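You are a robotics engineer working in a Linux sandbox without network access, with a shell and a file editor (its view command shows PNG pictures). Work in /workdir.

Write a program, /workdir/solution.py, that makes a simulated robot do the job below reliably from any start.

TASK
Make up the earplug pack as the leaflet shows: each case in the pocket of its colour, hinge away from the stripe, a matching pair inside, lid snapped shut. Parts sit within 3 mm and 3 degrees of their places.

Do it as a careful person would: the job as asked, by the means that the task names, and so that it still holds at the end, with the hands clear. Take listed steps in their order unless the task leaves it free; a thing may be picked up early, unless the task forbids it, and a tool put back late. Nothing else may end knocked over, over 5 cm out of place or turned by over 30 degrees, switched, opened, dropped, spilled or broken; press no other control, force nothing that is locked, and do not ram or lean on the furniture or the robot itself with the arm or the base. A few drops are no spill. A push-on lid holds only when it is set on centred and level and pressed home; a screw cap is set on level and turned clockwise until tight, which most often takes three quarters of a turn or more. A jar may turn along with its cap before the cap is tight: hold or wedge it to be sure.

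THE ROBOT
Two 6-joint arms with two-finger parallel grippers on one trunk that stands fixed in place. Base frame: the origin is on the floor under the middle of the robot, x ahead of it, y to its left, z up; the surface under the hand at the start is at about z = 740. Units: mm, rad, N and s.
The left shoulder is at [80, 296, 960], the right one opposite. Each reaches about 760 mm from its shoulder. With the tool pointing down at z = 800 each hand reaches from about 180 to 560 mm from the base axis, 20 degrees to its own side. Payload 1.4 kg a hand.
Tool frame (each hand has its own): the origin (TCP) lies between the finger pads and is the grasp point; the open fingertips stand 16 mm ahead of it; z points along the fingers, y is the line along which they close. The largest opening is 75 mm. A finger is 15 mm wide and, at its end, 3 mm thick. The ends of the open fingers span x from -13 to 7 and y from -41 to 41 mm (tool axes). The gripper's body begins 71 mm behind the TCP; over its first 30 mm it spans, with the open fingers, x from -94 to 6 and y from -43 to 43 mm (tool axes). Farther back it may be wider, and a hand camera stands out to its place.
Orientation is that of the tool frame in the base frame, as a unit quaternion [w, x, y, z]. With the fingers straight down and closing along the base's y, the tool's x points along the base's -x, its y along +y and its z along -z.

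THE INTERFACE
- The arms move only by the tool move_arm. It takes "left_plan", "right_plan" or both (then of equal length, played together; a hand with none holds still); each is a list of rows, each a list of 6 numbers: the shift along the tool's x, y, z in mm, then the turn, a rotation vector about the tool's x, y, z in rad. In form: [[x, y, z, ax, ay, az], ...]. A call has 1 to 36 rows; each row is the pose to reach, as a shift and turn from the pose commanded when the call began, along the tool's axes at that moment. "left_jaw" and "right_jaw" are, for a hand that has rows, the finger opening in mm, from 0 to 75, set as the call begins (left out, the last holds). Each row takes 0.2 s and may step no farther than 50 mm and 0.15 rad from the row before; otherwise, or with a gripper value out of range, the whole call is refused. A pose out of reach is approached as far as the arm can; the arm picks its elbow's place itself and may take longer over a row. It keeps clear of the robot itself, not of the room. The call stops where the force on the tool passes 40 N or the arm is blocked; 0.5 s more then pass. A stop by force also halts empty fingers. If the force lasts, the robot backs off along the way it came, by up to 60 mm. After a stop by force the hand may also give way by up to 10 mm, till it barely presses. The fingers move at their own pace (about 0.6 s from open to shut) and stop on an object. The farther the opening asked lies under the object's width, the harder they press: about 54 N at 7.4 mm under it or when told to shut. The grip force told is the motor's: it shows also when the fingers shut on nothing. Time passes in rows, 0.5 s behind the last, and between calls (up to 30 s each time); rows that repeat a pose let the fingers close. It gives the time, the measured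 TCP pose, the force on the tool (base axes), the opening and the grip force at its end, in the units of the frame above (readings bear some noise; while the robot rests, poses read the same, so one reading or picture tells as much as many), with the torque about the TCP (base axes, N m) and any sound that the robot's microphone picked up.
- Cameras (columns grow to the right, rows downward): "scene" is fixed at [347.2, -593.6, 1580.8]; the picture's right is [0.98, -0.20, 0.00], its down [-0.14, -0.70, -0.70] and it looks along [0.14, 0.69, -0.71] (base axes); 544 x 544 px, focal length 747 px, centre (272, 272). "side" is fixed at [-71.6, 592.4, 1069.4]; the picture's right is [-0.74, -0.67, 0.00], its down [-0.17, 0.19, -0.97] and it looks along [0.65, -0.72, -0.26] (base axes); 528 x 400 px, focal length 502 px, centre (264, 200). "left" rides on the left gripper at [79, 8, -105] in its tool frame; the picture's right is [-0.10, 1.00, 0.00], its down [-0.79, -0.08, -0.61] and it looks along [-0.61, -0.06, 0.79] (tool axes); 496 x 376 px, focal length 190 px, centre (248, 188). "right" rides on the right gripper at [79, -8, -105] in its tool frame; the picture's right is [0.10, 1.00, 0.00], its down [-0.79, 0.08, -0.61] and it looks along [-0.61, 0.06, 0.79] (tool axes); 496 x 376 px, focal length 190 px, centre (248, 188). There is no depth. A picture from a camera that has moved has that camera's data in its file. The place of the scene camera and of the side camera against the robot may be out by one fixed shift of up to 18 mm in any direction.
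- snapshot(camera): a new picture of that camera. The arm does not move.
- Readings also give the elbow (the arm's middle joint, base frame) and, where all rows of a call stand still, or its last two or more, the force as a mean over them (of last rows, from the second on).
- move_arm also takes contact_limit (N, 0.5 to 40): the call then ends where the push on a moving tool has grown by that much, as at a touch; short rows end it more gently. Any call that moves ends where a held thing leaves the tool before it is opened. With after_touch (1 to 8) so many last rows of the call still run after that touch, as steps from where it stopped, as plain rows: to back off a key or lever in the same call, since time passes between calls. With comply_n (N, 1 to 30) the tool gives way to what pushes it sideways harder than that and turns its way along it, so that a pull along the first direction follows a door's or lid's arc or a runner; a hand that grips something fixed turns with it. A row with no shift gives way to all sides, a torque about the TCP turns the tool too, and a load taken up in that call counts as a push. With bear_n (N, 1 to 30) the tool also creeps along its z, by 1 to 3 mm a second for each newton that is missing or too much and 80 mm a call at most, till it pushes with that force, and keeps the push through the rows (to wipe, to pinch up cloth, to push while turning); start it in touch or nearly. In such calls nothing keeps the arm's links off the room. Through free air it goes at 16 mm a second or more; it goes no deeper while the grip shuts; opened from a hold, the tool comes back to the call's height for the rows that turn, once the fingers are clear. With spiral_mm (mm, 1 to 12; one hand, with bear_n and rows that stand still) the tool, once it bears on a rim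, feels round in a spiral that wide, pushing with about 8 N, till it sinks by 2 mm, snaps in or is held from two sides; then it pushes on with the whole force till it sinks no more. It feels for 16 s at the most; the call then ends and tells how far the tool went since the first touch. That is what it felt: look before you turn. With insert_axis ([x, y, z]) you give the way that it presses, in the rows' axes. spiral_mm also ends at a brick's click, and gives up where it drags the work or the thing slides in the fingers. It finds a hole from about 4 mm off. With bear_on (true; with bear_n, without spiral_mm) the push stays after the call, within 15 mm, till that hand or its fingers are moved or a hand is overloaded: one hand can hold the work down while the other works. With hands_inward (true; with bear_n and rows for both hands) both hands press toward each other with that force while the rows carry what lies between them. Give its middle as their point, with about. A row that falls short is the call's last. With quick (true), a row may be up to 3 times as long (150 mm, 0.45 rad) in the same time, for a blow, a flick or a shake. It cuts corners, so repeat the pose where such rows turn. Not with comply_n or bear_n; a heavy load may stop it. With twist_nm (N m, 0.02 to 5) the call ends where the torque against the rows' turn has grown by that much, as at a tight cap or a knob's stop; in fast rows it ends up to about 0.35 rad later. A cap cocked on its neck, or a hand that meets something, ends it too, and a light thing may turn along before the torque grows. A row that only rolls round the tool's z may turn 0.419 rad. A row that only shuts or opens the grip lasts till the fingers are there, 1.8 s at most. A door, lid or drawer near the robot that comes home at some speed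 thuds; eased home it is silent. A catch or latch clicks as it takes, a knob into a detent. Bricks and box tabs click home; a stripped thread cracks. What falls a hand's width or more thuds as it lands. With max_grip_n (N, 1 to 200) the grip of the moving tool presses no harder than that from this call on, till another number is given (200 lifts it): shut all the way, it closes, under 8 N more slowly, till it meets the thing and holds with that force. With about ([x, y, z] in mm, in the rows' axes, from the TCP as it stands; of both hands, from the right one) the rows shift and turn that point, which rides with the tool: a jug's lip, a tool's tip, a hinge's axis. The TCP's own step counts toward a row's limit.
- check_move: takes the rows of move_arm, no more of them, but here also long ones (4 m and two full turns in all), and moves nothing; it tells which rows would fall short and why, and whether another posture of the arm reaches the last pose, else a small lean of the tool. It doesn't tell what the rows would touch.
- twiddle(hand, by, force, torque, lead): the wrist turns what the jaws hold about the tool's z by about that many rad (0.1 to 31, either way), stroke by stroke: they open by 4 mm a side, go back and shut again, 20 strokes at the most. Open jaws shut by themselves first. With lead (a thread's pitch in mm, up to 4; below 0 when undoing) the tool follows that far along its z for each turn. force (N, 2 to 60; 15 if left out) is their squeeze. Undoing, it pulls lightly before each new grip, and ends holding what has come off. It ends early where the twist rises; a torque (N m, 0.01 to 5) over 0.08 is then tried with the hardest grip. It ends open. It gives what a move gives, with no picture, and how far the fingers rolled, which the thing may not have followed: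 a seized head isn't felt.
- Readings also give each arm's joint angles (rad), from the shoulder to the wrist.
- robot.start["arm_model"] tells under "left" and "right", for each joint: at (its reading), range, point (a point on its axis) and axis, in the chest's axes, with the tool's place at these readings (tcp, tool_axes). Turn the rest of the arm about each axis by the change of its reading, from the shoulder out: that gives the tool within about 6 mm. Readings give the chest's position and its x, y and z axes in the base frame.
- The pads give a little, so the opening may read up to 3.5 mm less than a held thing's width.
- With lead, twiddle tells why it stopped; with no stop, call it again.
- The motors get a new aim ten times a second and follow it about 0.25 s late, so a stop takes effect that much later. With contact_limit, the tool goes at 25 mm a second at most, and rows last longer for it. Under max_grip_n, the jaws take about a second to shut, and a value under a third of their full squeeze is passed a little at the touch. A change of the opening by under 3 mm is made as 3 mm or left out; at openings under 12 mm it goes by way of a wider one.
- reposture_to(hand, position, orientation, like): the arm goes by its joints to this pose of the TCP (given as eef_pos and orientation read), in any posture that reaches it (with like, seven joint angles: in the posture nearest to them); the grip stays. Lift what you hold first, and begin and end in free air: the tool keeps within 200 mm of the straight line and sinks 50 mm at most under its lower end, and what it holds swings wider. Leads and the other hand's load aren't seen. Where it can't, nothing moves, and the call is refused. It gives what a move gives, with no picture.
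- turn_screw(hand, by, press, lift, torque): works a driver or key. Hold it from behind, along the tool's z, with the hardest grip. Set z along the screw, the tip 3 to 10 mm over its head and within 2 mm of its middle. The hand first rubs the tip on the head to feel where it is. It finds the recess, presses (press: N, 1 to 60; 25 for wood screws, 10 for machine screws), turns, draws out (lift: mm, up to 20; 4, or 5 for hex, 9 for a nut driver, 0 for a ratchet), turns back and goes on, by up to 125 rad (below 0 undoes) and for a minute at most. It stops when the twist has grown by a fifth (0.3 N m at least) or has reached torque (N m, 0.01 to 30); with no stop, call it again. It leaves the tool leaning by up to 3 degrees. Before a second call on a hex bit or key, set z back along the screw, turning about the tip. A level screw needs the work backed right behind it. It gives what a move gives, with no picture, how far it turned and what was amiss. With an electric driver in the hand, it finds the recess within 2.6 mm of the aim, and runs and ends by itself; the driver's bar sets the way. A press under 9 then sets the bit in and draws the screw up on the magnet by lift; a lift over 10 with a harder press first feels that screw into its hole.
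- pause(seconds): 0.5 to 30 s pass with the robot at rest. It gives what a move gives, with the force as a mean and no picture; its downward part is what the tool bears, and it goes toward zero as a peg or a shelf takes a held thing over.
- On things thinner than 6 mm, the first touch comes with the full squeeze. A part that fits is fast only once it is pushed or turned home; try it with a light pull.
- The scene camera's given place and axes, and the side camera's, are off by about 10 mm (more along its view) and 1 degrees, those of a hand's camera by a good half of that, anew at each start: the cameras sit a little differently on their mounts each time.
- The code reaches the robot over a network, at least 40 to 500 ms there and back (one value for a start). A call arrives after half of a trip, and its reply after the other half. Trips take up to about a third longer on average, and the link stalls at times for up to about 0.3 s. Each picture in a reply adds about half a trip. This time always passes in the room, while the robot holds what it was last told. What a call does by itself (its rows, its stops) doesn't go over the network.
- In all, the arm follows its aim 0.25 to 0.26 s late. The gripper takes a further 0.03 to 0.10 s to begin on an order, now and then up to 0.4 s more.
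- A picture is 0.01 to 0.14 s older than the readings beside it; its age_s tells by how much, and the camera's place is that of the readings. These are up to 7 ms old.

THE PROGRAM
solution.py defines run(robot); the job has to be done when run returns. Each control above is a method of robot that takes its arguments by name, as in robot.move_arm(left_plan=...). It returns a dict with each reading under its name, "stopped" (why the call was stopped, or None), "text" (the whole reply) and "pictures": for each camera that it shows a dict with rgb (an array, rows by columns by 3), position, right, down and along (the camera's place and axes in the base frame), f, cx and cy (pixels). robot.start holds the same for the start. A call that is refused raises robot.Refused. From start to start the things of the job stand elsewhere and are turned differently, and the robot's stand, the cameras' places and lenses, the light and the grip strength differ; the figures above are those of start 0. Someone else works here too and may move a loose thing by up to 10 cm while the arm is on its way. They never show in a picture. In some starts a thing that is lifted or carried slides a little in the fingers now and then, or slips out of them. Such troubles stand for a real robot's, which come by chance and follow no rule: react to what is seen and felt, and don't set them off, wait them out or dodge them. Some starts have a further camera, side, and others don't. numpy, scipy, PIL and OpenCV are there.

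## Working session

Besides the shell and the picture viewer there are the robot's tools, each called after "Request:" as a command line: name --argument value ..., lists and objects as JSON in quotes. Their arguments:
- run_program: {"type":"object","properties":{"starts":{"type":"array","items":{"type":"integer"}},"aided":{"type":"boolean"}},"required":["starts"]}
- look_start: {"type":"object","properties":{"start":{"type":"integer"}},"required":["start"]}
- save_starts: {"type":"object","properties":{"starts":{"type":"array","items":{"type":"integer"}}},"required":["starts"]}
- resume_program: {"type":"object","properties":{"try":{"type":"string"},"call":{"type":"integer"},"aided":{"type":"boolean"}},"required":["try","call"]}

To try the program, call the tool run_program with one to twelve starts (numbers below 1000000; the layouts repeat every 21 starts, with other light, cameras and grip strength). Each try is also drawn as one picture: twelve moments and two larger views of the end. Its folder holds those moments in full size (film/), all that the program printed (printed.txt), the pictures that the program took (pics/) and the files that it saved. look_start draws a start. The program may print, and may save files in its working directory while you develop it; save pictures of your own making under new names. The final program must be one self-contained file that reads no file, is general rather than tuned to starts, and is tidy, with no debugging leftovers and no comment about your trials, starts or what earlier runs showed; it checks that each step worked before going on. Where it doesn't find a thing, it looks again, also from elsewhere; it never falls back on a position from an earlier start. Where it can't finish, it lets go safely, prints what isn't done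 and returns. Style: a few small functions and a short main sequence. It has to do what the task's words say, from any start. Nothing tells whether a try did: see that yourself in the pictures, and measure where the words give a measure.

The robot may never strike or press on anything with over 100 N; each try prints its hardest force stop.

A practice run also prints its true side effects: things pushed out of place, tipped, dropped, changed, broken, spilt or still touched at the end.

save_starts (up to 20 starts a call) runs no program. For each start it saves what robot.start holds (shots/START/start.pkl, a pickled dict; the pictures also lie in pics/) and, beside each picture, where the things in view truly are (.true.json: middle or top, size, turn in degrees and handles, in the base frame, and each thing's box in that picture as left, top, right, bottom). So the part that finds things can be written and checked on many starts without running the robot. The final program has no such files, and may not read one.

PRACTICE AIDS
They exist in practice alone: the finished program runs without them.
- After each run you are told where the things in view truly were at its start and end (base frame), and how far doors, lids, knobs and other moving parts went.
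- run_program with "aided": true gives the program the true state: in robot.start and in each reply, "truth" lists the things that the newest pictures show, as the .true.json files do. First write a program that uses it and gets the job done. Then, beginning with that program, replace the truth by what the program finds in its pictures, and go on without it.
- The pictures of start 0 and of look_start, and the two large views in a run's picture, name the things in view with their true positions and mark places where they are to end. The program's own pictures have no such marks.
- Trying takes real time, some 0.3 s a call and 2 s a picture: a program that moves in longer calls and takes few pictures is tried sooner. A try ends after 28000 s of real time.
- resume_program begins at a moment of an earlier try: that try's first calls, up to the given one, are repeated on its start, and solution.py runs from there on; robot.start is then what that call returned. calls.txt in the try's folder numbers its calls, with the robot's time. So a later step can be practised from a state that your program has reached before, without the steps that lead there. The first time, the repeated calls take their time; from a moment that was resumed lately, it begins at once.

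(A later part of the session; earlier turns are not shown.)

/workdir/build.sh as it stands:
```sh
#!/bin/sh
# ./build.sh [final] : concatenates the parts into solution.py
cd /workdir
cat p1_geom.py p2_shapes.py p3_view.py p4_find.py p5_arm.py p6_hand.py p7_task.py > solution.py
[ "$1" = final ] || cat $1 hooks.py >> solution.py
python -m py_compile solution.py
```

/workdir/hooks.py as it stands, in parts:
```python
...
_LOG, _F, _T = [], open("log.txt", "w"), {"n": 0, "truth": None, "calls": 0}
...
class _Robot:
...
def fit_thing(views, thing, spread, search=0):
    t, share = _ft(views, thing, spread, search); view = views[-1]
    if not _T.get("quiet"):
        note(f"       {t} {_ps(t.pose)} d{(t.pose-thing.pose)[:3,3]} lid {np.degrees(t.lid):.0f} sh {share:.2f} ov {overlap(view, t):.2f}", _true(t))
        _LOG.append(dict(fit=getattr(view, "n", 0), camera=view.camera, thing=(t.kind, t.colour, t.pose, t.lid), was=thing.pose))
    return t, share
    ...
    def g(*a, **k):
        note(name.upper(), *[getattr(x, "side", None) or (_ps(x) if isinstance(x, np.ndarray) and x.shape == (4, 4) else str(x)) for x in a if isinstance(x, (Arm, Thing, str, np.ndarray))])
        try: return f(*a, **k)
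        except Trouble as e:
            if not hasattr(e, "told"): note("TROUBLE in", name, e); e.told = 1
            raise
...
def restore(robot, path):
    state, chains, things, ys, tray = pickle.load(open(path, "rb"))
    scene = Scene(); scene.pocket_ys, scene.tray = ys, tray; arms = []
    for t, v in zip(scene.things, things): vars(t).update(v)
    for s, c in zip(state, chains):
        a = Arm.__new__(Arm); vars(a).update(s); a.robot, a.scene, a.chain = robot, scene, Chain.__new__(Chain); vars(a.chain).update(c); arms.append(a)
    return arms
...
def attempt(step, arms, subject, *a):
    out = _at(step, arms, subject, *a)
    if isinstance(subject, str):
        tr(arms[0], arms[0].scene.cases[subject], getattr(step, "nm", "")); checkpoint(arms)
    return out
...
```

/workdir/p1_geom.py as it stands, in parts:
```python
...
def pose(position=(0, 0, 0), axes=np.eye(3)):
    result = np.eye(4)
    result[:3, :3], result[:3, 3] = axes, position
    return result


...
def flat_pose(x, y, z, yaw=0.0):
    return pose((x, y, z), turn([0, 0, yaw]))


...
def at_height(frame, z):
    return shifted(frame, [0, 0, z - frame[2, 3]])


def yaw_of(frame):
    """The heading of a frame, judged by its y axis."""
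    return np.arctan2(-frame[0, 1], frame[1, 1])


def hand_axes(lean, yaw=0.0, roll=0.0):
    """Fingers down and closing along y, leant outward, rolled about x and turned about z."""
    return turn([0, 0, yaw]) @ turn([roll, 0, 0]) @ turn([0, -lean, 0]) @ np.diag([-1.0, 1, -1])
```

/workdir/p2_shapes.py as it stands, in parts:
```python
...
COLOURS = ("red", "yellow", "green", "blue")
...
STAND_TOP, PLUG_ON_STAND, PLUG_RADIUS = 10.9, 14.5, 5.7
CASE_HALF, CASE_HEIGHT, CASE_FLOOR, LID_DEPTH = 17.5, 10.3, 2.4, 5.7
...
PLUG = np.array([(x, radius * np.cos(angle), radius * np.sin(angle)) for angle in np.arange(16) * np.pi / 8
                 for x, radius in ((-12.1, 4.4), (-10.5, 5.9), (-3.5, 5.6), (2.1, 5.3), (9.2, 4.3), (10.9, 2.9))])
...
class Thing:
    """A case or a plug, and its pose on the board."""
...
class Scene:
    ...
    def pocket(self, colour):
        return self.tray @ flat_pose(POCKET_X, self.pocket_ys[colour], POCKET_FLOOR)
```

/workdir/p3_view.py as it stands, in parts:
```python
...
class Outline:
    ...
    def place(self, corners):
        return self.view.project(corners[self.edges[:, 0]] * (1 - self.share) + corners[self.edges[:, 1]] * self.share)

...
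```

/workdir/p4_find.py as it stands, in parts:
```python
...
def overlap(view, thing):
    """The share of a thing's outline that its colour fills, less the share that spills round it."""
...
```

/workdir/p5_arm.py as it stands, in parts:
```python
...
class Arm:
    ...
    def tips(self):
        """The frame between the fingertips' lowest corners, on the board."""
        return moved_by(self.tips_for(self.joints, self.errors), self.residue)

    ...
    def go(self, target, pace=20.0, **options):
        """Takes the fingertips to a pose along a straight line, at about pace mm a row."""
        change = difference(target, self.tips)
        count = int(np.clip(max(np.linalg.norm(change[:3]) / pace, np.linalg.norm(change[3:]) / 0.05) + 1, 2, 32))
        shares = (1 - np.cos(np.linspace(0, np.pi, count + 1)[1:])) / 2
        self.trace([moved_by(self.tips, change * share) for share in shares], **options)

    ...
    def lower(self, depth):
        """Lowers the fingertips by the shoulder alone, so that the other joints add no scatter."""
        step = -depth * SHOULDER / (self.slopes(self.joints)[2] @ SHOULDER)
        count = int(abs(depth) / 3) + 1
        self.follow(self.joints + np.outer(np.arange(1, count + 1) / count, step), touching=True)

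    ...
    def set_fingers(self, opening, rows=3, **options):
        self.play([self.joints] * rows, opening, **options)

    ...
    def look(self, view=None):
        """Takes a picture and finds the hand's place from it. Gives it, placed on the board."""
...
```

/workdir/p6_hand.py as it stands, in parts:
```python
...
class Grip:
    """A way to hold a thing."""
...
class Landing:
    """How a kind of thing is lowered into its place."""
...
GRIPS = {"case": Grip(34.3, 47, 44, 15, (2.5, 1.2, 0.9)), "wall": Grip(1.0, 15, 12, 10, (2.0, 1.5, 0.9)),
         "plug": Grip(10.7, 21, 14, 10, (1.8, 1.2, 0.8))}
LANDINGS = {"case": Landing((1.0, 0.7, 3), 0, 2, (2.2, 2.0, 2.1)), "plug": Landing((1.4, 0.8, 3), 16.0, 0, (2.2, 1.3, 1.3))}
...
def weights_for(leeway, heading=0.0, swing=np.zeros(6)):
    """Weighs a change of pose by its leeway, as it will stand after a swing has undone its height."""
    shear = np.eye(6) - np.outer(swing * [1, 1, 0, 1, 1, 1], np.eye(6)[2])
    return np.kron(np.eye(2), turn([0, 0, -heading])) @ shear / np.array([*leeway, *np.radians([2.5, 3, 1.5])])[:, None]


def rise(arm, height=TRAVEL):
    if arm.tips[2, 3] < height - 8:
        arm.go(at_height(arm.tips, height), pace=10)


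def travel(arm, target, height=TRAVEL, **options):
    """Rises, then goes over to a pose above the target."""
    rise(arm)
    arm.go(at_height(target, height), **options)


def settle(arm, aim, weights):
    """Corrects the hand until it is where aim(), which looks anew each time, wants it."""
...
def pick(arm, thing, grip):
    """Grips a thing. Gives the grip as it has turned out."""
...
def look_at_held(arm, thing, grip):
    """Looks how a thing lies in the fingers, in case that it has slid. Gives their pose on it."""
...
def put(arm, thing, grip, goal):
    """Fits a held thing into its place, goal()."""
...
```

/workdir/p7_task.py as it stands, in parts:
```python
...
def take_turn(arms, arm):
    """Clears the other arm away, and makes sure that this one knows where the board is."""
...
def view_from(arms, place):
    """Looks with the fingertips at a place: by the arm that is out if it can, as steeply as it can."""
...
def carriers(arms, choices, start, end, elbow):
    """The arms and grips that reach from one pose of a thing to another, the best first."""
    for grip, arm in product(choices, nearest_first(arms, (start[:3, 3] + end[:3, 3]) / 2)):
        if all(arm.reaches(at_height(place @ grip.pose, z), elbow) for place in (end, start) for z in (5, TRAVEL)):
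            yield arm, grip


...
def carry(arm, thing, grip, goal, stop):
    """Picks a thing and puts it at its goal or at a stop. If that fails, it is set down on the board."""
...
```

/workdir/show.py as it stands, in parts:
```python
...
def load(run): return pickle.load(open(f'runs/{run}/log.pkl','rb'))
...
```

```bash
cd /workdir && python - <<'E'
from show import *
L=load('029_start22')
for d in L:
    if 'look' in d:
        T=d['truth'];g=lambda n:[u for u in T if u['name']==n]
        print(d['look'],d['tips'][:3,3].round(0),d['tray'][:2,3].round(2),f"{np.degrees(yaw_of(d['tray'])):.2f}",[u['centre'][:2] for u in g('pack tray')+g('earplug board')],' '.join(f"{u['centre'][0]-545:.0f}/{u['yaw']+90:.0f}/{u['tilt']}" for u in sorted(g('tinted case'),key=lambda u:-u['centre'][1])))
E
```

```text
4 [107.  83.  63.] [0.09 0.07] -0.14 [] 0/2/0 -1/0/0 0/0/0 0/0/0
6 [109.  82.  27.] [0.12 0.02] -0.10 [[540.0, -20.0]] 0/2/0 -1/0/0 0/0/0 0/0/0
8 [108.  83.  15.] [ 0.03 -0.04] -0.10 [[540.0, -20.0]] 0/2/0 -1/0/0 0/0/0 0/0/0
9 [108.  83.  15.] [-0.01 -0.08] -0.10 [[540.0, -20.0]] 0/2/0 -1/0/0 0/0/0 0/0/0
11 [85. 82. 31.] [-0.25 -0.13] 0.06 [[539.0, -20.0]] -2/0/0 -1/1/0 0/0/0 0/0/0
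13 [66. 82. 42.] [-0.36 -0.06] 0.12 [[539.0, -20.0]] -2/0/0 -1/1/0 0/0/0 0/0/0
15 [41. 83. 35.] [-0.33 -0.11] 0.09 [[539.0, -20.0], [510.0, -20.0]] -2/0/0 -1/1/0 0/0/0 0/0/0
17 [31. 81. 23.] [-0.41 -0.11] 0.11 [[539.0, -20.0], [510.0, -20.0]] 0/0/0 -1/1/0 0/0/0 0/0/0
19 [31. 81. 23.] [-0.44 -0.1 ] 0.11 [[539.0, -20.0], [510.0, -20.0]] 0/0/0 -1/1/0 0/0/0 0/0/0
22 [25. 79. 54.] [-0.42 -0.01] 0.12 [[539.0, -20.0], [510.0, -20.0]] 0/0/0 -1/1/0 0/0/0 0/0/0
26 [111.  27.  64.] [-0.39  0.04] 0.15 [[539.0, -20.0]] 0/0/0 -1/1/0 0/0/0 0/0/0
28 [111.  27.  32.] [-0.42  0.07] 0.16 [[539.0, -20.0]] 0/0/0 -1/1/0 0/0/0 0/0/0
30 [111.  27.  21.] [-0.36  0.05] 0.11 [[539.0, -20.0]] 0/0/0 -1/1/0 0/0/0 0/0/0
31 [111.  27.  21.] [-0.35  0.03] 0.08 [[539.0, -20.0]] 0/0/0 -1/1/0 0/0/0 0/0/0
34 [85. 27. 33.] [-0.36  0.11] 0.03 [[539.0, -20.0]] 0/0/0 -2/0/0 0/0/0 0/0/0
36 [61. 27. 41.] [-0.38  0.04] 0.03 [[539.0, -20.0]] 0/0/0 -2/0/1 0/0/0 0/0/0
38 [35. 28. 31.] [-0.56  0.12] 0.06 [[539.0, -20.0], [510.0, -20.0]] 0/0/0 -2/0/0 0/0/0 0/0/0
40 [30. 27. 24.] [-0.59  0.14] 0.04 [[539.0, -20.0], [510.0, -20.0]] 0/0/0 -2/0/0 0/0/0 0/0/0
42 [30. 28. 23.] [-0.63  0.18] 0.02 [[539.0, -20.0], [510.0, -20.0]] 0/0/0 -2/0/0 0/0/0 0/0/0
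46 [22. 24. 54.] [-0.66  0.03] -0.01 [[539.0, -20.0], [510.0, -20.0]] 0/0/0 -2/0/0 0/0/0 0/0/0
49 [107. -29.  65.] [-0.69  0.15] -0.01 [[539.0, -20.0]] 0/0/0 -2/0/0 0/0/0 0/0/0
51 [106. -29.  23.] [-0.71  0.18] -0.01 [[539.0, -20.0]] 0/0/0 -2/0/0 0/0/0 0/0/0
55 [108. -26.  19.] [-0.71  0.19] -0.00 [[539.0, -20.0]] 0/0/0 -2/0/0 0/0/0 0/0/0
57 [106. -28.  14.] [-0.7   0.18] 0.02 [[539.0, -20.0]] 0/0/0 -2/0/0 0/0/0 0/0/0
59 [106. -28.  14.] [-0.71  0.17] 0.03 [[539.0, -20.0]] 0/0/0 -2/0/0 0/0/0 0/0/0
60 [106. -28.  14.] [-0.72  0.17] 0.04 [[539.0, -20.0]] 0/0/0 -2/0/0 0/0/0 0/0/0
62 [ 84. -27.  32.] [-0.62  0.23] 0.05 [[539.0, -20.0]] 0/0/0 -2/0/0 -1/2/0 0/0/0
64 [ 64. -27.  42.] [-0.63  0.24] 0.07 [[539.0, -20.0]] 0/0/0 -2/0/0 -2/0/0 0/0/0
66 [ 39. -27.  34.] [-0.64  0.22] 0.06 [[539.0, -20.0], [510.0, -20.0]] 0/0/0 -2/0/0 -2/0/0 0/0/0
68 [ 29. -27.  23.] [-0.61  0.23] 0.08 [[539.0, -20.0], [510.0, -20.0]] 0/0/0 -2/0/0 -1/0/0 0/0/0
70 [ 28. -27.  22.] [-0.59  0.22] 0.09 [[539.0, -20.0], [510.0, -20.0]] 0/0/0 -2/0/0 -2/0/0 0/0/0
73 [ 22. -26.  56.] [-0.64  0.21] 0.12 [[539.0, -20.0], [510.0, -20.0]] 0/0/0 -2/0/0 -1/0/0 0/0/0
76 [105. -82.  64.] [-0.79  0.18] 0.07 [[539.0, -20.0]] 0/0/0 -2/0/0 -1/0/0 0/0/0
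78 [104. -81.  22.] [-0.8   0.17] 0.05 [[539.0, -20.0]] 0/0/0 -2/0/0 -1/0/0 0/0/0
80 [107. -81.  17.] [-0.76  0.07] 0.03 [[539.0, -20.0]] 0/0/0 -2/0/0 -1/0/0 0/0/0
82 [106. -82.  14.] [-0.75  0.  ] 0.02 [[539.0, -20.0]] 0/0/0 -2/0/0 -1/0/0 0/0/0
83 [106. -82.  14.] [-0.75 -0.04] 0.01 [[539.0, -20.0]] 0/0/0 -2/0/0 -1/0/0 0/0/0
85 [ 84. -84.  31.] [-0.74  0.03] -0.01 [[539.0, -20.0]] 0/0/0 -2/0/0 -1/0/0 -2/0/0
87 [ 67. -83.  43.] [-0.66  0.14] 0.02 [[539.0, -20.0]] 0/0/0 -2/0/0 -1/0/0 -2/1/0
89 [ 42. -81.  36.] [-0.77  0.22] 0.08 [[539.0, -20.0], [510.0, -20.0]] 0/0/0 -2/0/0 -1/0/0 -2/0/0
91 [ 29. -80.  23.] [-0.75  0.25] 0.10 [[539.0, -20.0], [510.0, -20.0]] 0/0/0 -2/0/0 -1/0/0 -1/0/0
93 [ 28. -81.  22.] [-0.75  0.27] 0.10 [[539.0, -20.0], [510.0, -20.0]] 0/0/0 -2/0/0 -1/0/0 -1/0/0
96 [ 25. -78.  59.] [-0.7   0.19] 0.10 [[539.0, -20.0], [510.0, -20.0]] 0/0/0 -2/0/0 -1/0/0 -1/0/0
```

```bash
cd /workdir && grep -B1 -m1 "^FILL_CASE" runs/025_start22/log.txt; grep -B1 -m1 "^FILL_CASE" runs/025_start21/log.txt; cat > e17.py <<'E'

def run(robot):
    arms = restore(robot, STATE)
    scene = arms[0].scene
    arm = take_turn(arms, arms[0])
    for lean in (20, 33):
        spot = scene.pocket("red") @ pose((-8, 0, 0), hand_axes(np.radians(lean)))
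        travel(arm, spot, opening=16); arm.look()
        for z in (16.5, 15, 13.5, 12, 10.5, 9):
            def aim():
                arm.look(); return at_height(spot, z)
            arm.go(aim(), pace=5)
            with suppress(Trouble): settle(arm, aim, weights_for((2, 0.7, 0.6)))
            arm.set_fingers(28, rows=4); w = arm.opening; arm.look(); t = arm.tips
            print(f"{lean} z{t[2,3]:.1f} y{t[1,3]-spot[1,3]:.1f} w{w:.1f} g{arm.reading['left_grip_force']:.0f}", end=" | ")
            arm.set_fingers(16, rows=4)
        print(); rise(arm)
STATE = "/workdir/runs/025_start22/state158.pkl"
E
```

```text
CHECKPOINT 154
FILL_CASE red
CHECKPOINT 126
FILL_CASE red
```

```bash
cd /workdir && sed -i 's/state158/state154/' e17.py && ./build.sh e17.py
```

```text
(no output)
```

Request:
resume_program --try "025_start22" --call 154 --aided true

```text
start 22: the program ran to its end; ended at 408 s after 129 calls; force stops 0; side effects: none; picture: runs/031_start22/film.png
truly, at the start (base frame, mm): tinted case middle [535.0, 145.0, 756.0], turned -90.0 degrees; silicone plug middle [438.0, -128.0, 766.0], turned -90.0 degrees; silicone plug middle [438.0, 136.0, 766.0], turned -90.0 degrees; tinted case middle [535.0, -255.0, 756.0], turned -90.0 degrees; silicone plug middle [438.0, 40.0, 766.0], turned -90.0 degrees; silicone plug middle [438.0, -224.0, 766.0], turned -90.0 degrees; tinted case middle [535.0, 215.0, 756.0], turned -90.0 degrees; silicone plug middle [438.0, 88.0, 766.0], turned -90.0 degrees; silicone plug middle [438.0, -80.0, 766.0], turned -90.0 degrees; tinted case middle [535.0, -185.0, 756.0], turned -90.0 degrees; silicone plug middle [438.0, -176.0, 766.0], turned -90.0 degrees; silicone plug middle [438.0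, 184.0, 766.0], turned -90.0 degrees; yellow pyjama top middle [479.0, -666.0, 768.0], its own corners (two of the hem, then the upper outer ends) [[417.0, -648.0, 742.0], [446.0, -736.0, 742.0], [476.0, -763.0, 741.0], [436.0, -583.0, 741.0]], the middle of its top edge [582.0, -689.0, 754.0], 21% lying open; red case lid middle [571.0, 145.0, 767.0], turned to 146.3 degrees (shut 0.0, open 170.0); green case lid middle [571.0, 215.0, 767.0], turned to 146.3 degrees (shut 0.0, open 170.0); earplug board middle [510.0, -20.0, 751.0], turned -90.0 degrees
truly, at the end (base frame, mm): tinted case middle [544.0, 63.0, 760.0], turned -91.0 degrees; silicone plug middle [438.0, -128.0, 766.0], turned -90.0 degrees; silicone plug middle [438.0, 136.0, 766.0], turned -90.0 degrees; tinted case middle [544.0, 7.0, 760.0], turned -90.0 degrees; silicone plug middle [438.0, 40.0, 766.0], turned -90.0 degrees; silicone plug middle [438.0, -224.0, 766.0], turned -90.0 degrees; tinted case middle [545.0, -48.0, 760.0], turned -90.0 degrees; silicone plug middle [438.0, 88.0, 766.0], turned -90.0 degrees; silicone plug middle [437.0, -82.0, 766.0], turned -99.0 degrees; tinted case middle [545.0, -104.0, 760.0], turned -90.0 degrees; silicone plug middle [438.0, -176.0, 766.0], turned -90.0 degrees; silicone plug middle [438.0, 184.0, 766.0], turned -90.0 degrees; red case lid middle [580.0, 62.0, 771.0], turned to 147.6 degrees (shut 0.0, open 170.0); yellow case lid middle [580.0, 7.0, 771.0], turned to 147.1 degrees (shut 0.0, open 170.0); pack tray middle [540.0, -20.0, 755.0], turned -90.0 degrees; earplug board middle [510.0, -20.0, 751.0], turned -90.0 degrees
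truly, parts that move: red case lid turns from 0 (shut) to 170 (open) degrees: 146.3 at the start, 146.3 to 147.6 on the way, 147.6 at the end; green case lid turns from 0 (shut) to 170 (open) degrees: 146.3 at the start, 146.3 to 146.8 on the way, 146.8 at the end; yellow case lid turns from 0 (shut) to 170 (open) degrees: 146.3 at the start, 146.3 to 147.1 on the way, 147.1 at the end; blue case lid turns from 0 (shut) to 170 (open) degrees: 146.3 at the start, 146.3 to 148.2 on the way, 148.2 at the end
20 z16.0 y0.2 w28.1 g0 | 20 z14.2 y-0.4 w25.2 g0 | 20 z14.1 y-0.3 w24.8 g0 | 20 z12.5 y-0.2 w24.6 g0 | 20 z10.6 y-0.1 w23.9 g0 | 20 z9.8 y-0.0 w23.7 g0 | 
33 z16.8 y0.1 w27.7 g0 | 33 z15.1 y-0.0 w27.7 g0 | 33 z13.3 y-0.4 w24.6 g0 | 33 z11.9 y0.2 w24.1 g0 | 33 z11.0 y0.1 w23.9 g0 | 33 z9.5 y0.4 w23.1 g0 |
```

```bash
cd /workdir
cat > e18.py <<'E'

_corners, _parts = Thing.corners, Thing.parts
def corners(self, change=0.0):
    if self.kind != "pair": return _corners(self, change)
    return np.vstack([PLUG + [0, side * (self.lid + 100 * change), 0] for side in (1, -1)])
Thing.corners = corners
Thing.parts = lambda self: [np.arange(96), np.arange(96, 192)] if self.kind == "pair" else _parts(self)
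GRIPS["pair"] = Grip(21.4, 38, 22.8, 10, (1.5, 1.5, 0.8))
LANDINGS["pair"] = Landing((1.4, 0.6, 3), 0, 1.5, (2.2, 1.0, 1.0))
HIGH = -0.3
def grips(thing, by_wall=False):
    for lean in np.radians([18, 23, 28, 33, 38, 43] if thing.kind == "pair" else [28, 33, 38, 43]):
        yield replace(GRIPS[thing.kind], pose=pose((-8.5, 0, HIGH if thing.kind == "pair" else -0.8), hand_axes(lean)))
def truths(arm, colour, tag):
    T = _T["truth"]; b = _T["board"]; y = arm.scene.pocket_ys[colour]
    c = [u for u in T if u["name"] == "tinted case" and abs(u["centre"][1] - b[1] - y) < 15 and abs(u["centre"][0] - b[0] - 35) < 15]
    ref = c[0]["centre"] if c and arm.tips[0, 3] > -10 else b + [-50, 0, 0]
    ps = sorted((u for u in T if u["name"] == "silicone plug" and np.abs(np.subtract(u["centre"], ref)[:2]).max() < 18), key=lambda u: -u["centre"][1])
    print(tag, *["%d,%d,%d:%d/%d" % (*np.subtract(u["centre"], ref), u["yaw"] + 90, u["tilt"]) for u in ps], *([f"C{c[0]['centre'][2]-b[2]:.0f}:{c[0]['yaw']+90:.0f}/{c[0]['tilt']}"] if c and arm.tips[0, 3] > -10 else []), end=" | ")
_lg = let_go
def let_go(arm, thing, grip, place):
    if thing.kind != "pair": return _lg(arm, thing, grip, place)
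    truths(arm, thing.colour, f"down z{arm.tips[2,3]:.1f} y{arm.tips[1,3]-place[1,3]:.1f} w{arm.opening:.1f}")
    arm.set_fingers(arm.opening + 1.5); arm.look(); truths(arm, thing.colour, f"open w{arm.opening:.1f}")
    thing.pose = place; arm.lower(-9); rise(arm)
def fill(arms, colour):
    scene = arms[0].scene; place = flat_pose(-50, 0, PLUG_RADIUS); plugs = scene.plugs[colour]
    for plug, side in zip(plugs, (1, -1)):
        spot = place @ flat_pose(0, 9.3 * side, 0)
        arm, grip = next(carriers(arms, grips(plug), plug.pose, spot, 0.85))
        carry(take_turn(arms, arm), plug, grip, None, spot)
    for plug in plugs: plug.lost = True
    pair = Thing("pair", colour, place, 9.3)
    goal = lambda: scene.pocket(colour) @ pose((0.6, 0, CASE_FLOOR + 5.4))
    arm, grip = next(carriers(arms, grips(pair), pair.pose, goal(), 0.85))
    take_turn(arms, arm)
    travel(arm, pair.pose @ grip.pose, opening=grip.ready); pair.pose = fit_lying(arm.look(), pair)[0].pose
    print("\n", colour, arm.side, end=" "); truths(arm, colour, "laid")
    grip = pick(arm, pair, grip); pair.lid = 5.5
    rise(arm); grip = replace(grip, pose=look_at_held(arm, pair, grip)); truths(arm, colour, f"held w{arm.opening:.1f}")
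    put(arm, pair, grip, goal)
    view = view_from(arms, (50, scene.pocket_ys[colour], 55)); truths(arm, colour, "in")
    for plug, side in zip(plugs, (1, -1)): plug.lost, plug.placed, plug.pose = False, True, goal() @ flat_pose(0, 5.5 * side, 0)
def fit_lying(view, thing, search=0):
    seen, share = fit_thing([view], thing, [6, 6, 0, 0, 0, 0.2, 0.005], search)
    return replace(seen, lid=thing.lid), (2 * share + overlap(view, seen)) / 3
def run(robot):
    arms = restore(robot, STATE); scene = arms[0].scene
    _T["board"] = np.array(BOARD)
    for colour in COLOURS:
        try: fill(arms, colour)
        except Trouble as e: print("TROUBLE", e); return
    print()
    for colour in COLOURS:
        print(attempt(shut_case, arms, colour) or "", end=""); truths(arms[0] if not arms[0].parked else arms[1], colour, colour)
STATE, BOARD = "/workdir/runs/025_start21/state126.pkl", (510., 80, 751)
E
./build.sh e18.py
```

```text
(no output)
```

Request:
resume_program --try "025_start21" --call 126 --aided true

```text
start 21: the program ran to its end; ended at 337 s after 70 calls; force stops 0; side effects: flanged red is still touched; flanged red is still touched; picture: runs/032_start21/film.png
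truly, at the start (base frame, mm): tinted case middle [535.0, 245.0, 756.0], turned -90.0 degrees; silicone plug middle [438.0, -28.0, 766.0], turned -90.0 degrees; silicone plug middle [438.0, 236.0, 766.0], turned -90.0 degrees; tinted case middle [535.0, -155.0, 756.0], turned -90.0 degrees; silicone plug middle [438.0, 140.0, 766.0], turned -90.0 degrees; silicone plug middle [438.0, -124.0, 766.0], turned -90.0 degrees; tinted case middle [535.0, 315.0, 756.0], turned -90.0 degrees; silicone plug middle [438.0, 188.0, 766.0], turned -90.0 degrees; silicone plug middle [438.0, 20.0, 766.0], turned -90.0 degrees; tinted case middle [535.0, -85.0, 756.0], turned -90.0 degrees; silicone plug middle [438.0, -76.0, 766.0], turned -90.0 degrees; silicone plug middle [438.0, 284.0, 766.0], turned -90.0 degrees; blue case lid middle [571.0, -85.0, 767.0], turned to 146.3 degrees (shut 0.0, open 170.0); red case lid middle [571.0, 245.0, 767.0], turned to 146.3 degrees (shut 0.0, open 170.0); yellow case lid middle [571.0, -155.0, 767.0], turned to 146.3 degrees (shut 0.0, open 170.0); earplug board middle [510.0, 80.0, 751.0], turned -90.0 degrees
truly, at the end (base frame, mm): tinted case middle [545.0, 163.0, 760.0], turned -90.0 degrees; silicone plug middle [446.0, 132.0, 776.0], turned -90.0 degrees; silicone plug middle [446.0, 143.0, 776.0], turned -90.0 degrees; tinted case middle [546.0, 108.0, 760.0], turned -90.0 degrees; silicone plug middle [445.0, 138.0, 766.0], turned -90.0 degrees; silicone plug middle [438.0, -124.0, 766.0], turned -90.0 degrees; tinted case middle [545.0, 53.0, 760.0], turned -90.0 degrees; silicone plug middle [438.0, 188.0, 766.0], turned -90.0 degrees; silicone plug middle [438.0, 20.0, 766.0], turned -90.0 degrees; tinted case middle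 [545.0, -3.0, 760.0], turned -90.0 degrees; silicone plug middle [438.0, -76.0, 766.0], turned -90.0 degrees; silicone plug middle [438.0, 284.0, 766.0], turned -90.0 degrees; earplug board middle [510.0, 80.0, 751.0], turned -90.0 degrees; pack tray middle [540.0, 80.0, 755.0], turned -90.0 degrees; red case lid middle [581.0, 163.0, 771.0], turned to 147.0 degrees (shut 0.0, open 170.0); yellow case lid middle [581.0, 108.0, 771.0], turned to 147.4 degrees (shut 0.0, open 170.0)
truly, parts that move: blue case lid turns from 0 (shut) to 170 (open) degrees: 146.3 at the start, 146.3 to 146.8 on the way, 146.8 at the end; red case lid turns from 0 (shut) to 170 (open) degrees: 146.3 at the start, 146.3 to 147 on the way, 147 at the end; yellow case lid turns from 0 (shut) to 170 (open) degrees: 146.3 at the start, 146.3 to 147.4 on the way, 147.4 at the end; green case lid turns from 0 (shut) to 170 (open) degrees: 146.3 at the start, 146.3 to 146.9 on the way, 146.9 at the end

 red left laid -2,12,6:0/0 -2,-8,6:0/0 | held w21.8 -1,8,43:0/1 -2,-4,43:-1/1 | down z11.8 y0.1 w21.8 0,5,2:0/0 0,-6,2:-1/1 C9:0/0 | open w21.8 0,5,2:0/1 0,-6,2:-1/1 C9:0/0 | in C9:0/0 | TROUBLE the yellow plug isn't where it was
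```

```bash
cd /workdir && grep -n "w21\." runs/032_start21/log.txt | head -4 | cut -c1-120; cat > e19.py <<'E'

def run(robot):
    def jaw(w, **o):
        r = robot.move_arm(left_plan=[[0] * 6] * 5, left_jaw=w, **o)
        print(f"{w}{'m' if o else ''}>{r['left_gripper_width']:.1f}/{r['left_grip_force']:.0f}", end=" ")
        return r
    print(robot.start["left_gripper_width"])
    jaw(23.5); jaw(0, max_grip_n=10); print()
    jaw(24.0); jaw(0, max_grip_n=10); print()
    jaw(19.0); jaw(22.8); jaw(18.0); jaw(22.8); print()
    jaw(30); jaw(19.0, max_grip_n=200); jaw(22.8); jaw(19.5); jaw(23.2);  print()
    jaw(30); jaw(28.2); jaw(26.9); jaw(25.5);r = jaw(24.3); print(r["text"][-400:])
E
./build.sh e19.py
```

```text
3:   2 l 14r (-81.6,156.0,46.0|r0.1 p28.0 y2.3) dq[ 392  269  314 -889  154  451] miss[-1  5 -1 -4 -3 -2] w21.1 F[-1  0 
6:   4 l 9r (-79.7,156.2,15.7|r-0.0 p28.2 y-0.2) dq[  -5   93   46 -136  -25  -47] miss[ 0  4 -2  2  0  0] w21.1 F[0 0 2
9:   6 l 6r (-80.3,156.2,13.6|r0.1 p28.0 y-0.3) dq[ 0  5  0 -5 -3  0] miss[-1  0  0  0 -2  0] w21.1 F[-2  0  0] 
57:  40 l 6r (-61.7,2.1,6.3|r0.1 p17.3 y-0.1) dq[0 0 0 0 0 0] miss[0 0 0 0 0 0] w21.8 F[ 0  0 -1] 
```

Request:
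resume_program --try "032_start21" --call 166

```text
start 21: the program ran to its end; ended at 338 s after 18 calls; force stops 0; side effects: none; picture: runs/033_start21/film.png
truly, at the start (base frame, mm): tinted case middle [535.0, 245.0, 756.0], turned -90.0 degrees; silicone plug middle [438.0, -28.0, 766.0], turned -90.0 degrees; silicone plug middle [438.0, 236.0, 766.0], turned -90.0 degrees; tinted case middle [535.0, -155.0, 756.0], turned -90.0 degrees; silicone plug middle [438.0, 140.0, 766.0], turned -90.0 degrees; silicone plug middle [438.0, -124.0, 766.0], turned -90.0 degrees; tinted case middle [535.0, 315.0, 756.0], turned -90.0 degrees; silicone plug middle [438.0, 188.0, 766.0], turned -90.0 degrees; silicone plug middle [438.0, 20.0, 766.0], turned -90.0 degrees; tinted case middle [535.0, -85.0, 756.0], turned -90.0 degrees; silicone plug middle [438.0, -76.0, 766.0], turned -90.0 degrees; silicone plug middle [438.0, 284.0, 766.0], turned -90.0 degrees; blue case lid middle [571.0, -85.0, 767.0], turned to 146.3 degrees (shut 0.0, open 170.0); red case lid middle [571.0, 245.0, 767.0], turned to 146.3 degrees (shut 0.0, open 170.0); yellow case lid middle [571.0, -155.0, 767.0], turned to 146.3 degrees (shut 0.0, open 170.0); earplug board middle [510.0, 80.0, 751.0], turned -90.0 degrees
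truly, at the end (base frame, mm): tinted case middle [545.0, 163.0, 760.0], turned -90.0 degrees; silicone plug middle [458.0, 76.0, 757.0], turned -91.0 degrees; silicone plug middle [459.0, 88.0, 757.0], turned -91.0 degrees; tinted case middle [545.0, 108.0, 760.0], turned -90.0 degrees; silicone plug middle [438.0, 140.0, 766.0], turned -90.0 degrees; silicone plug middle [438.0, -124.0, 766.0], turned -90.0 degrees; tinted case middle [545.0, 53.0, 760.0], turned -90.0 degrees; silicone plug middle [438.0, 188.0, 766.0], turned -90.0 degrees; silicone plug middle [438.0, 20.0, 766.0], turned -90.0 degrees; tinted case middle [545.0, -3.0, 760.0], turned -90.0 degrees; silicone plug middle [438.0, -76.0, 766.0], turned -90.0 degrees; silicone plug middle [438.0, 284.0, 766.0], turned -90.0 degrees; earplug board middle [510.0, 80.0, 751.0], turned -90.0 degrees; pack tray middle [540.0, 80.0, 755.0], turned -90.0 degrees; yellow case lid middle [581.0, 108.0, 771.0], turned to 147.4 degrees (shut 0.0, open 170.0); green case lid middle [581.0, 53.0, 771.0], turned to 147.1 degrees (shut 0.0, open 170.0)
truly, parts that move: blue case lid turns from 0 (shut) to 170 (open) degrees: 146.3 at the start, 146.3 to 146.8 on the way, 146.8 at the end; red case lid turns from 0 (shut) to 170 (open) degrees: 146.3 at the start, 146.3 to 146.7 on the way, 146.7 at the end; yellow case lid turns from 0 (shut) to 170 (open) degrees: 146.3 at the start, 146.3 to 147.4 on the way, 147.4 at the end; green case lid turns from 0 (shut) to 170 (open) degrees: 146.7 at the start, 146.7 to 147.1 on the way, 147.1 at the end
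21.8
23.5>21.8/8 0m>21.8/8 
24.0>24.8/0 0m>21.8/6 
19.0>21.8/6 22.8>21.8/6 18.0>21.8/6 22.8>21.8/6 
30>29.9/0 19.0m>21.4/13 22.8>21.4/14 19.5>21.4/14 23.2>21.4/13 
30>30.3/0 28.2>27.5/0 26.9>27.5/0 25.5>24.5/0 24.3>24.5/0 0.7]
right_mean force: [-0.21, 0.06, 0.06]
right_wrist_torque: [0.02, 0.03, -0.02]
right_gripper_width: 15.6
right_grip_force: 0.0
right_joint angles: [-0.103, 0.209, 0.0, 1.721, 1.112, 1.524, -0.108]
right_elbow: [133.8, -308.0, 1218.0]
left joints allow a turn about the tool's z of: [2.618, -1.571]
chest position: [0.0, -0.0, 959.8]
chest axes: [[1.0, 0.0, 0.0], [0.0, 1.0, 0.0], [0.0, 0.0, 1.0]]
```

```bash
cd /workdir
sed -i 's/Grip(21.4, 38, 22.8, 10,/Grip(20.8, 38, 22.8, 35,/; s/^HIGH = -0.3/HIGH = 0.4/; s/arm.opening + 1.5/arm.opening + 2.8/' e18.py && ./build.sh e18.py
```

```text
(no output)
```

Request:
resume_program --try "025_start21" --call 126 --aided true

```text
start 21: the program ran to its end; ended at 307 s after 48 calls; force stops 0; side effects: none; picture: runs/034_start21/film.png
truly, at the start (base frame, mm): tinted case middle [535.0, 245.0, 756.0], turned -90.0 degrees; silicone plug middle [438.0, -28.0, 766.0], turned -90.0 degrees; silicone plug middle [438.0, 236.0, 766.0], turned -90.0 degrees; tinted case middle [535.0, -155.0, 756.0], turned -90.0 degrees; silicone plug middle [438.0, 140.0, 766.0], turned -90.0 degrees; silicone plug middle [438.0, -124.0, 766.0], turned -90.0 degrees; tinted case middle [535.0, 315.0, 756.0], turned -90.0 degrees; silicone plug middle [438.0, 188.0, 766.0], turned -90.0 degrees; silicone plug middle [438.0, 20.0, 766.0], turned -90.0 degrees; tinted case middle [535.0, -85.0, 756.0], turned -90.0 degrees; silicone plug middle [438.0, -76.0, 766.0], turned -90.0 degrees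; silicone plug middle [438.0, 284.0, 766.0], turned -90.0 degrees; blue case lid middle [571.0, -85.0, 767.0], turned to 146.3 degrees (shut 0.0, open 170.0); red case lid middle [571.0, 245.0, 767.0], turned to 146.3 degrees (shut 0.0, open 170.0); yellow case lid middle [571.0, -155.0, 767.0], turned to 146.3 degrees (shut 0.0, open 170.0); earplug board middle [510.0, 80.0, 751.0], turned -90.0 degrees
truly, at the end (base frame, mm): tinted case middle [545.0, 163.0, 760.0], turned -90.0 degrees; silicone plug middle [460.0, 71.0, 757.0], turned -92.0 degrees; silicone plug middle [462.0, 85.0, 757.0], turned -90.0 degrees; tinted case middle [545.0, 108.0, 760.0], turned -90.0 degrees; silicone plug middle [438.0, 140.0, 766.0], turned -90.0 degrees; silicone plug middle [438.0, -124.0, 766.0], turned -90.0 degrees; tinted case middle [545.0, 53.0, 760.0], turned -90.0 degrees; silicone plug middle [438.0, 188.0, 766.0], turned -90.0 degrees; silicone plug middle [438.0, 20.0, 766.0], turned -90.0 degrees; tinted case middle [545.0, -3.0, 760.0], turned -90.0 degrees; silicone plug middle [438.0, -76.0, 766.0], turned -90.0 degrees; silicone plug middle [438.0, 284.0, 766.0], turned -90.0 degrees; earplug board middle [510.0, 80.0, 751.0], turned -90.0 degrees; pack tray middle [540.0, 80.0, 755.0], turned -90.0 degrees; green case lid middle [581.0, 53.0, 771.0], turned to 146.8 degrees (shut 0.0, open 170.0); yellow case lid middle [581.0, 108.0, 771.0], turned to 147.2 degrees (shut 0.0, open 170.0)
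truly, parts that move: blue case lid turns from 0 (shut) to 170 (open) degrees: 146.3 at the start, 146.3 to 146.7 on the way, 146.7 at the end; red case lid turns from 0 (shut) to 170 (open) degrees: 146.3 at the start, 146.3 to 146.7 on the way, 146.7 at the end; yellow case lid turns from 0 (shut) to 170 (open) degrees: 146.3 at the start, 146.3 to 147.2 on the way, 147.2 at the end; green case lid turns from 0 (shut) to 170 (open) degrees: 146.7 at the start, 146.7 to 146.8 on the way, 146.8 at the end

 red left laid -1,11,6:0/0 -1,-7,6:0/0 | TROUBLE the red pair has slipped out
```

```bash
cd /workdir; ls; cat build.sh; wc -l p*.py hooks.py
```

```text
__pycache__
base0.py
base1.py
build.sh
c2.py
cams.pkl
dev.py
e1.py
e10.py
e11.py
e12.py
e13.py
e14.py
e15.py
e16.py
e17.py
e18.py
e19.py
e2.py
e3.py
e4.py
e5.py
e6.py
e7.py
e8.py
e9.py
hooks.py
incase.pkl
kin.py
la.py
lead.py
mont.py
off.py
old
old_p6.py
p1_geom.py
p2_shapes.py
p3_view.py
p4_find.py
p5_arm.py
p6_hand.py
p7_task.py
pic.py
pics
pl.py
runs
shots
show.py
sm.py
solution.py
start0
t1.py
t10.py
t11.py
t12.py
t13.py
t14.py
t15.py
t2.py
t20.py
t21.py
t22.py
t23.py
t24.py
t25.py
t26.py
t27.py
t28.py
t29.py
t3.py
t30.py
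t31.py
t32.py
t33.py
t34.py
t35.py
t36.py
t37.py
t38.py
t39.py
t4.py
t40.py
t41.py
t42.py
t43.py
t44.py
t5.py
t6.py
t7.py
t8.py
t9.py
tt.py
v
v1.py
#!/bin/sh
# ./build.sh [final] : concatenates the parts into solution.py
cd /workdir
cat p1_geom.py p2_shapes.py p3_view.py p4_find.py p5_arm.py p6_hand.py p7_task.py > solution.py
[ "$1" = final ] || cat $1 hooks.py >> solution.py
python -m py_compile solution.py
   63 p1_geom.py
  111 p2_shapes.py
  198 p3_view.py
  199 p4_find.py
  254 p5_arm.py
  204 p6_hand.py
  244 p7_task.py
    6 pic.py
   21 pl.py
  116 hooks.py
 1416 total
```

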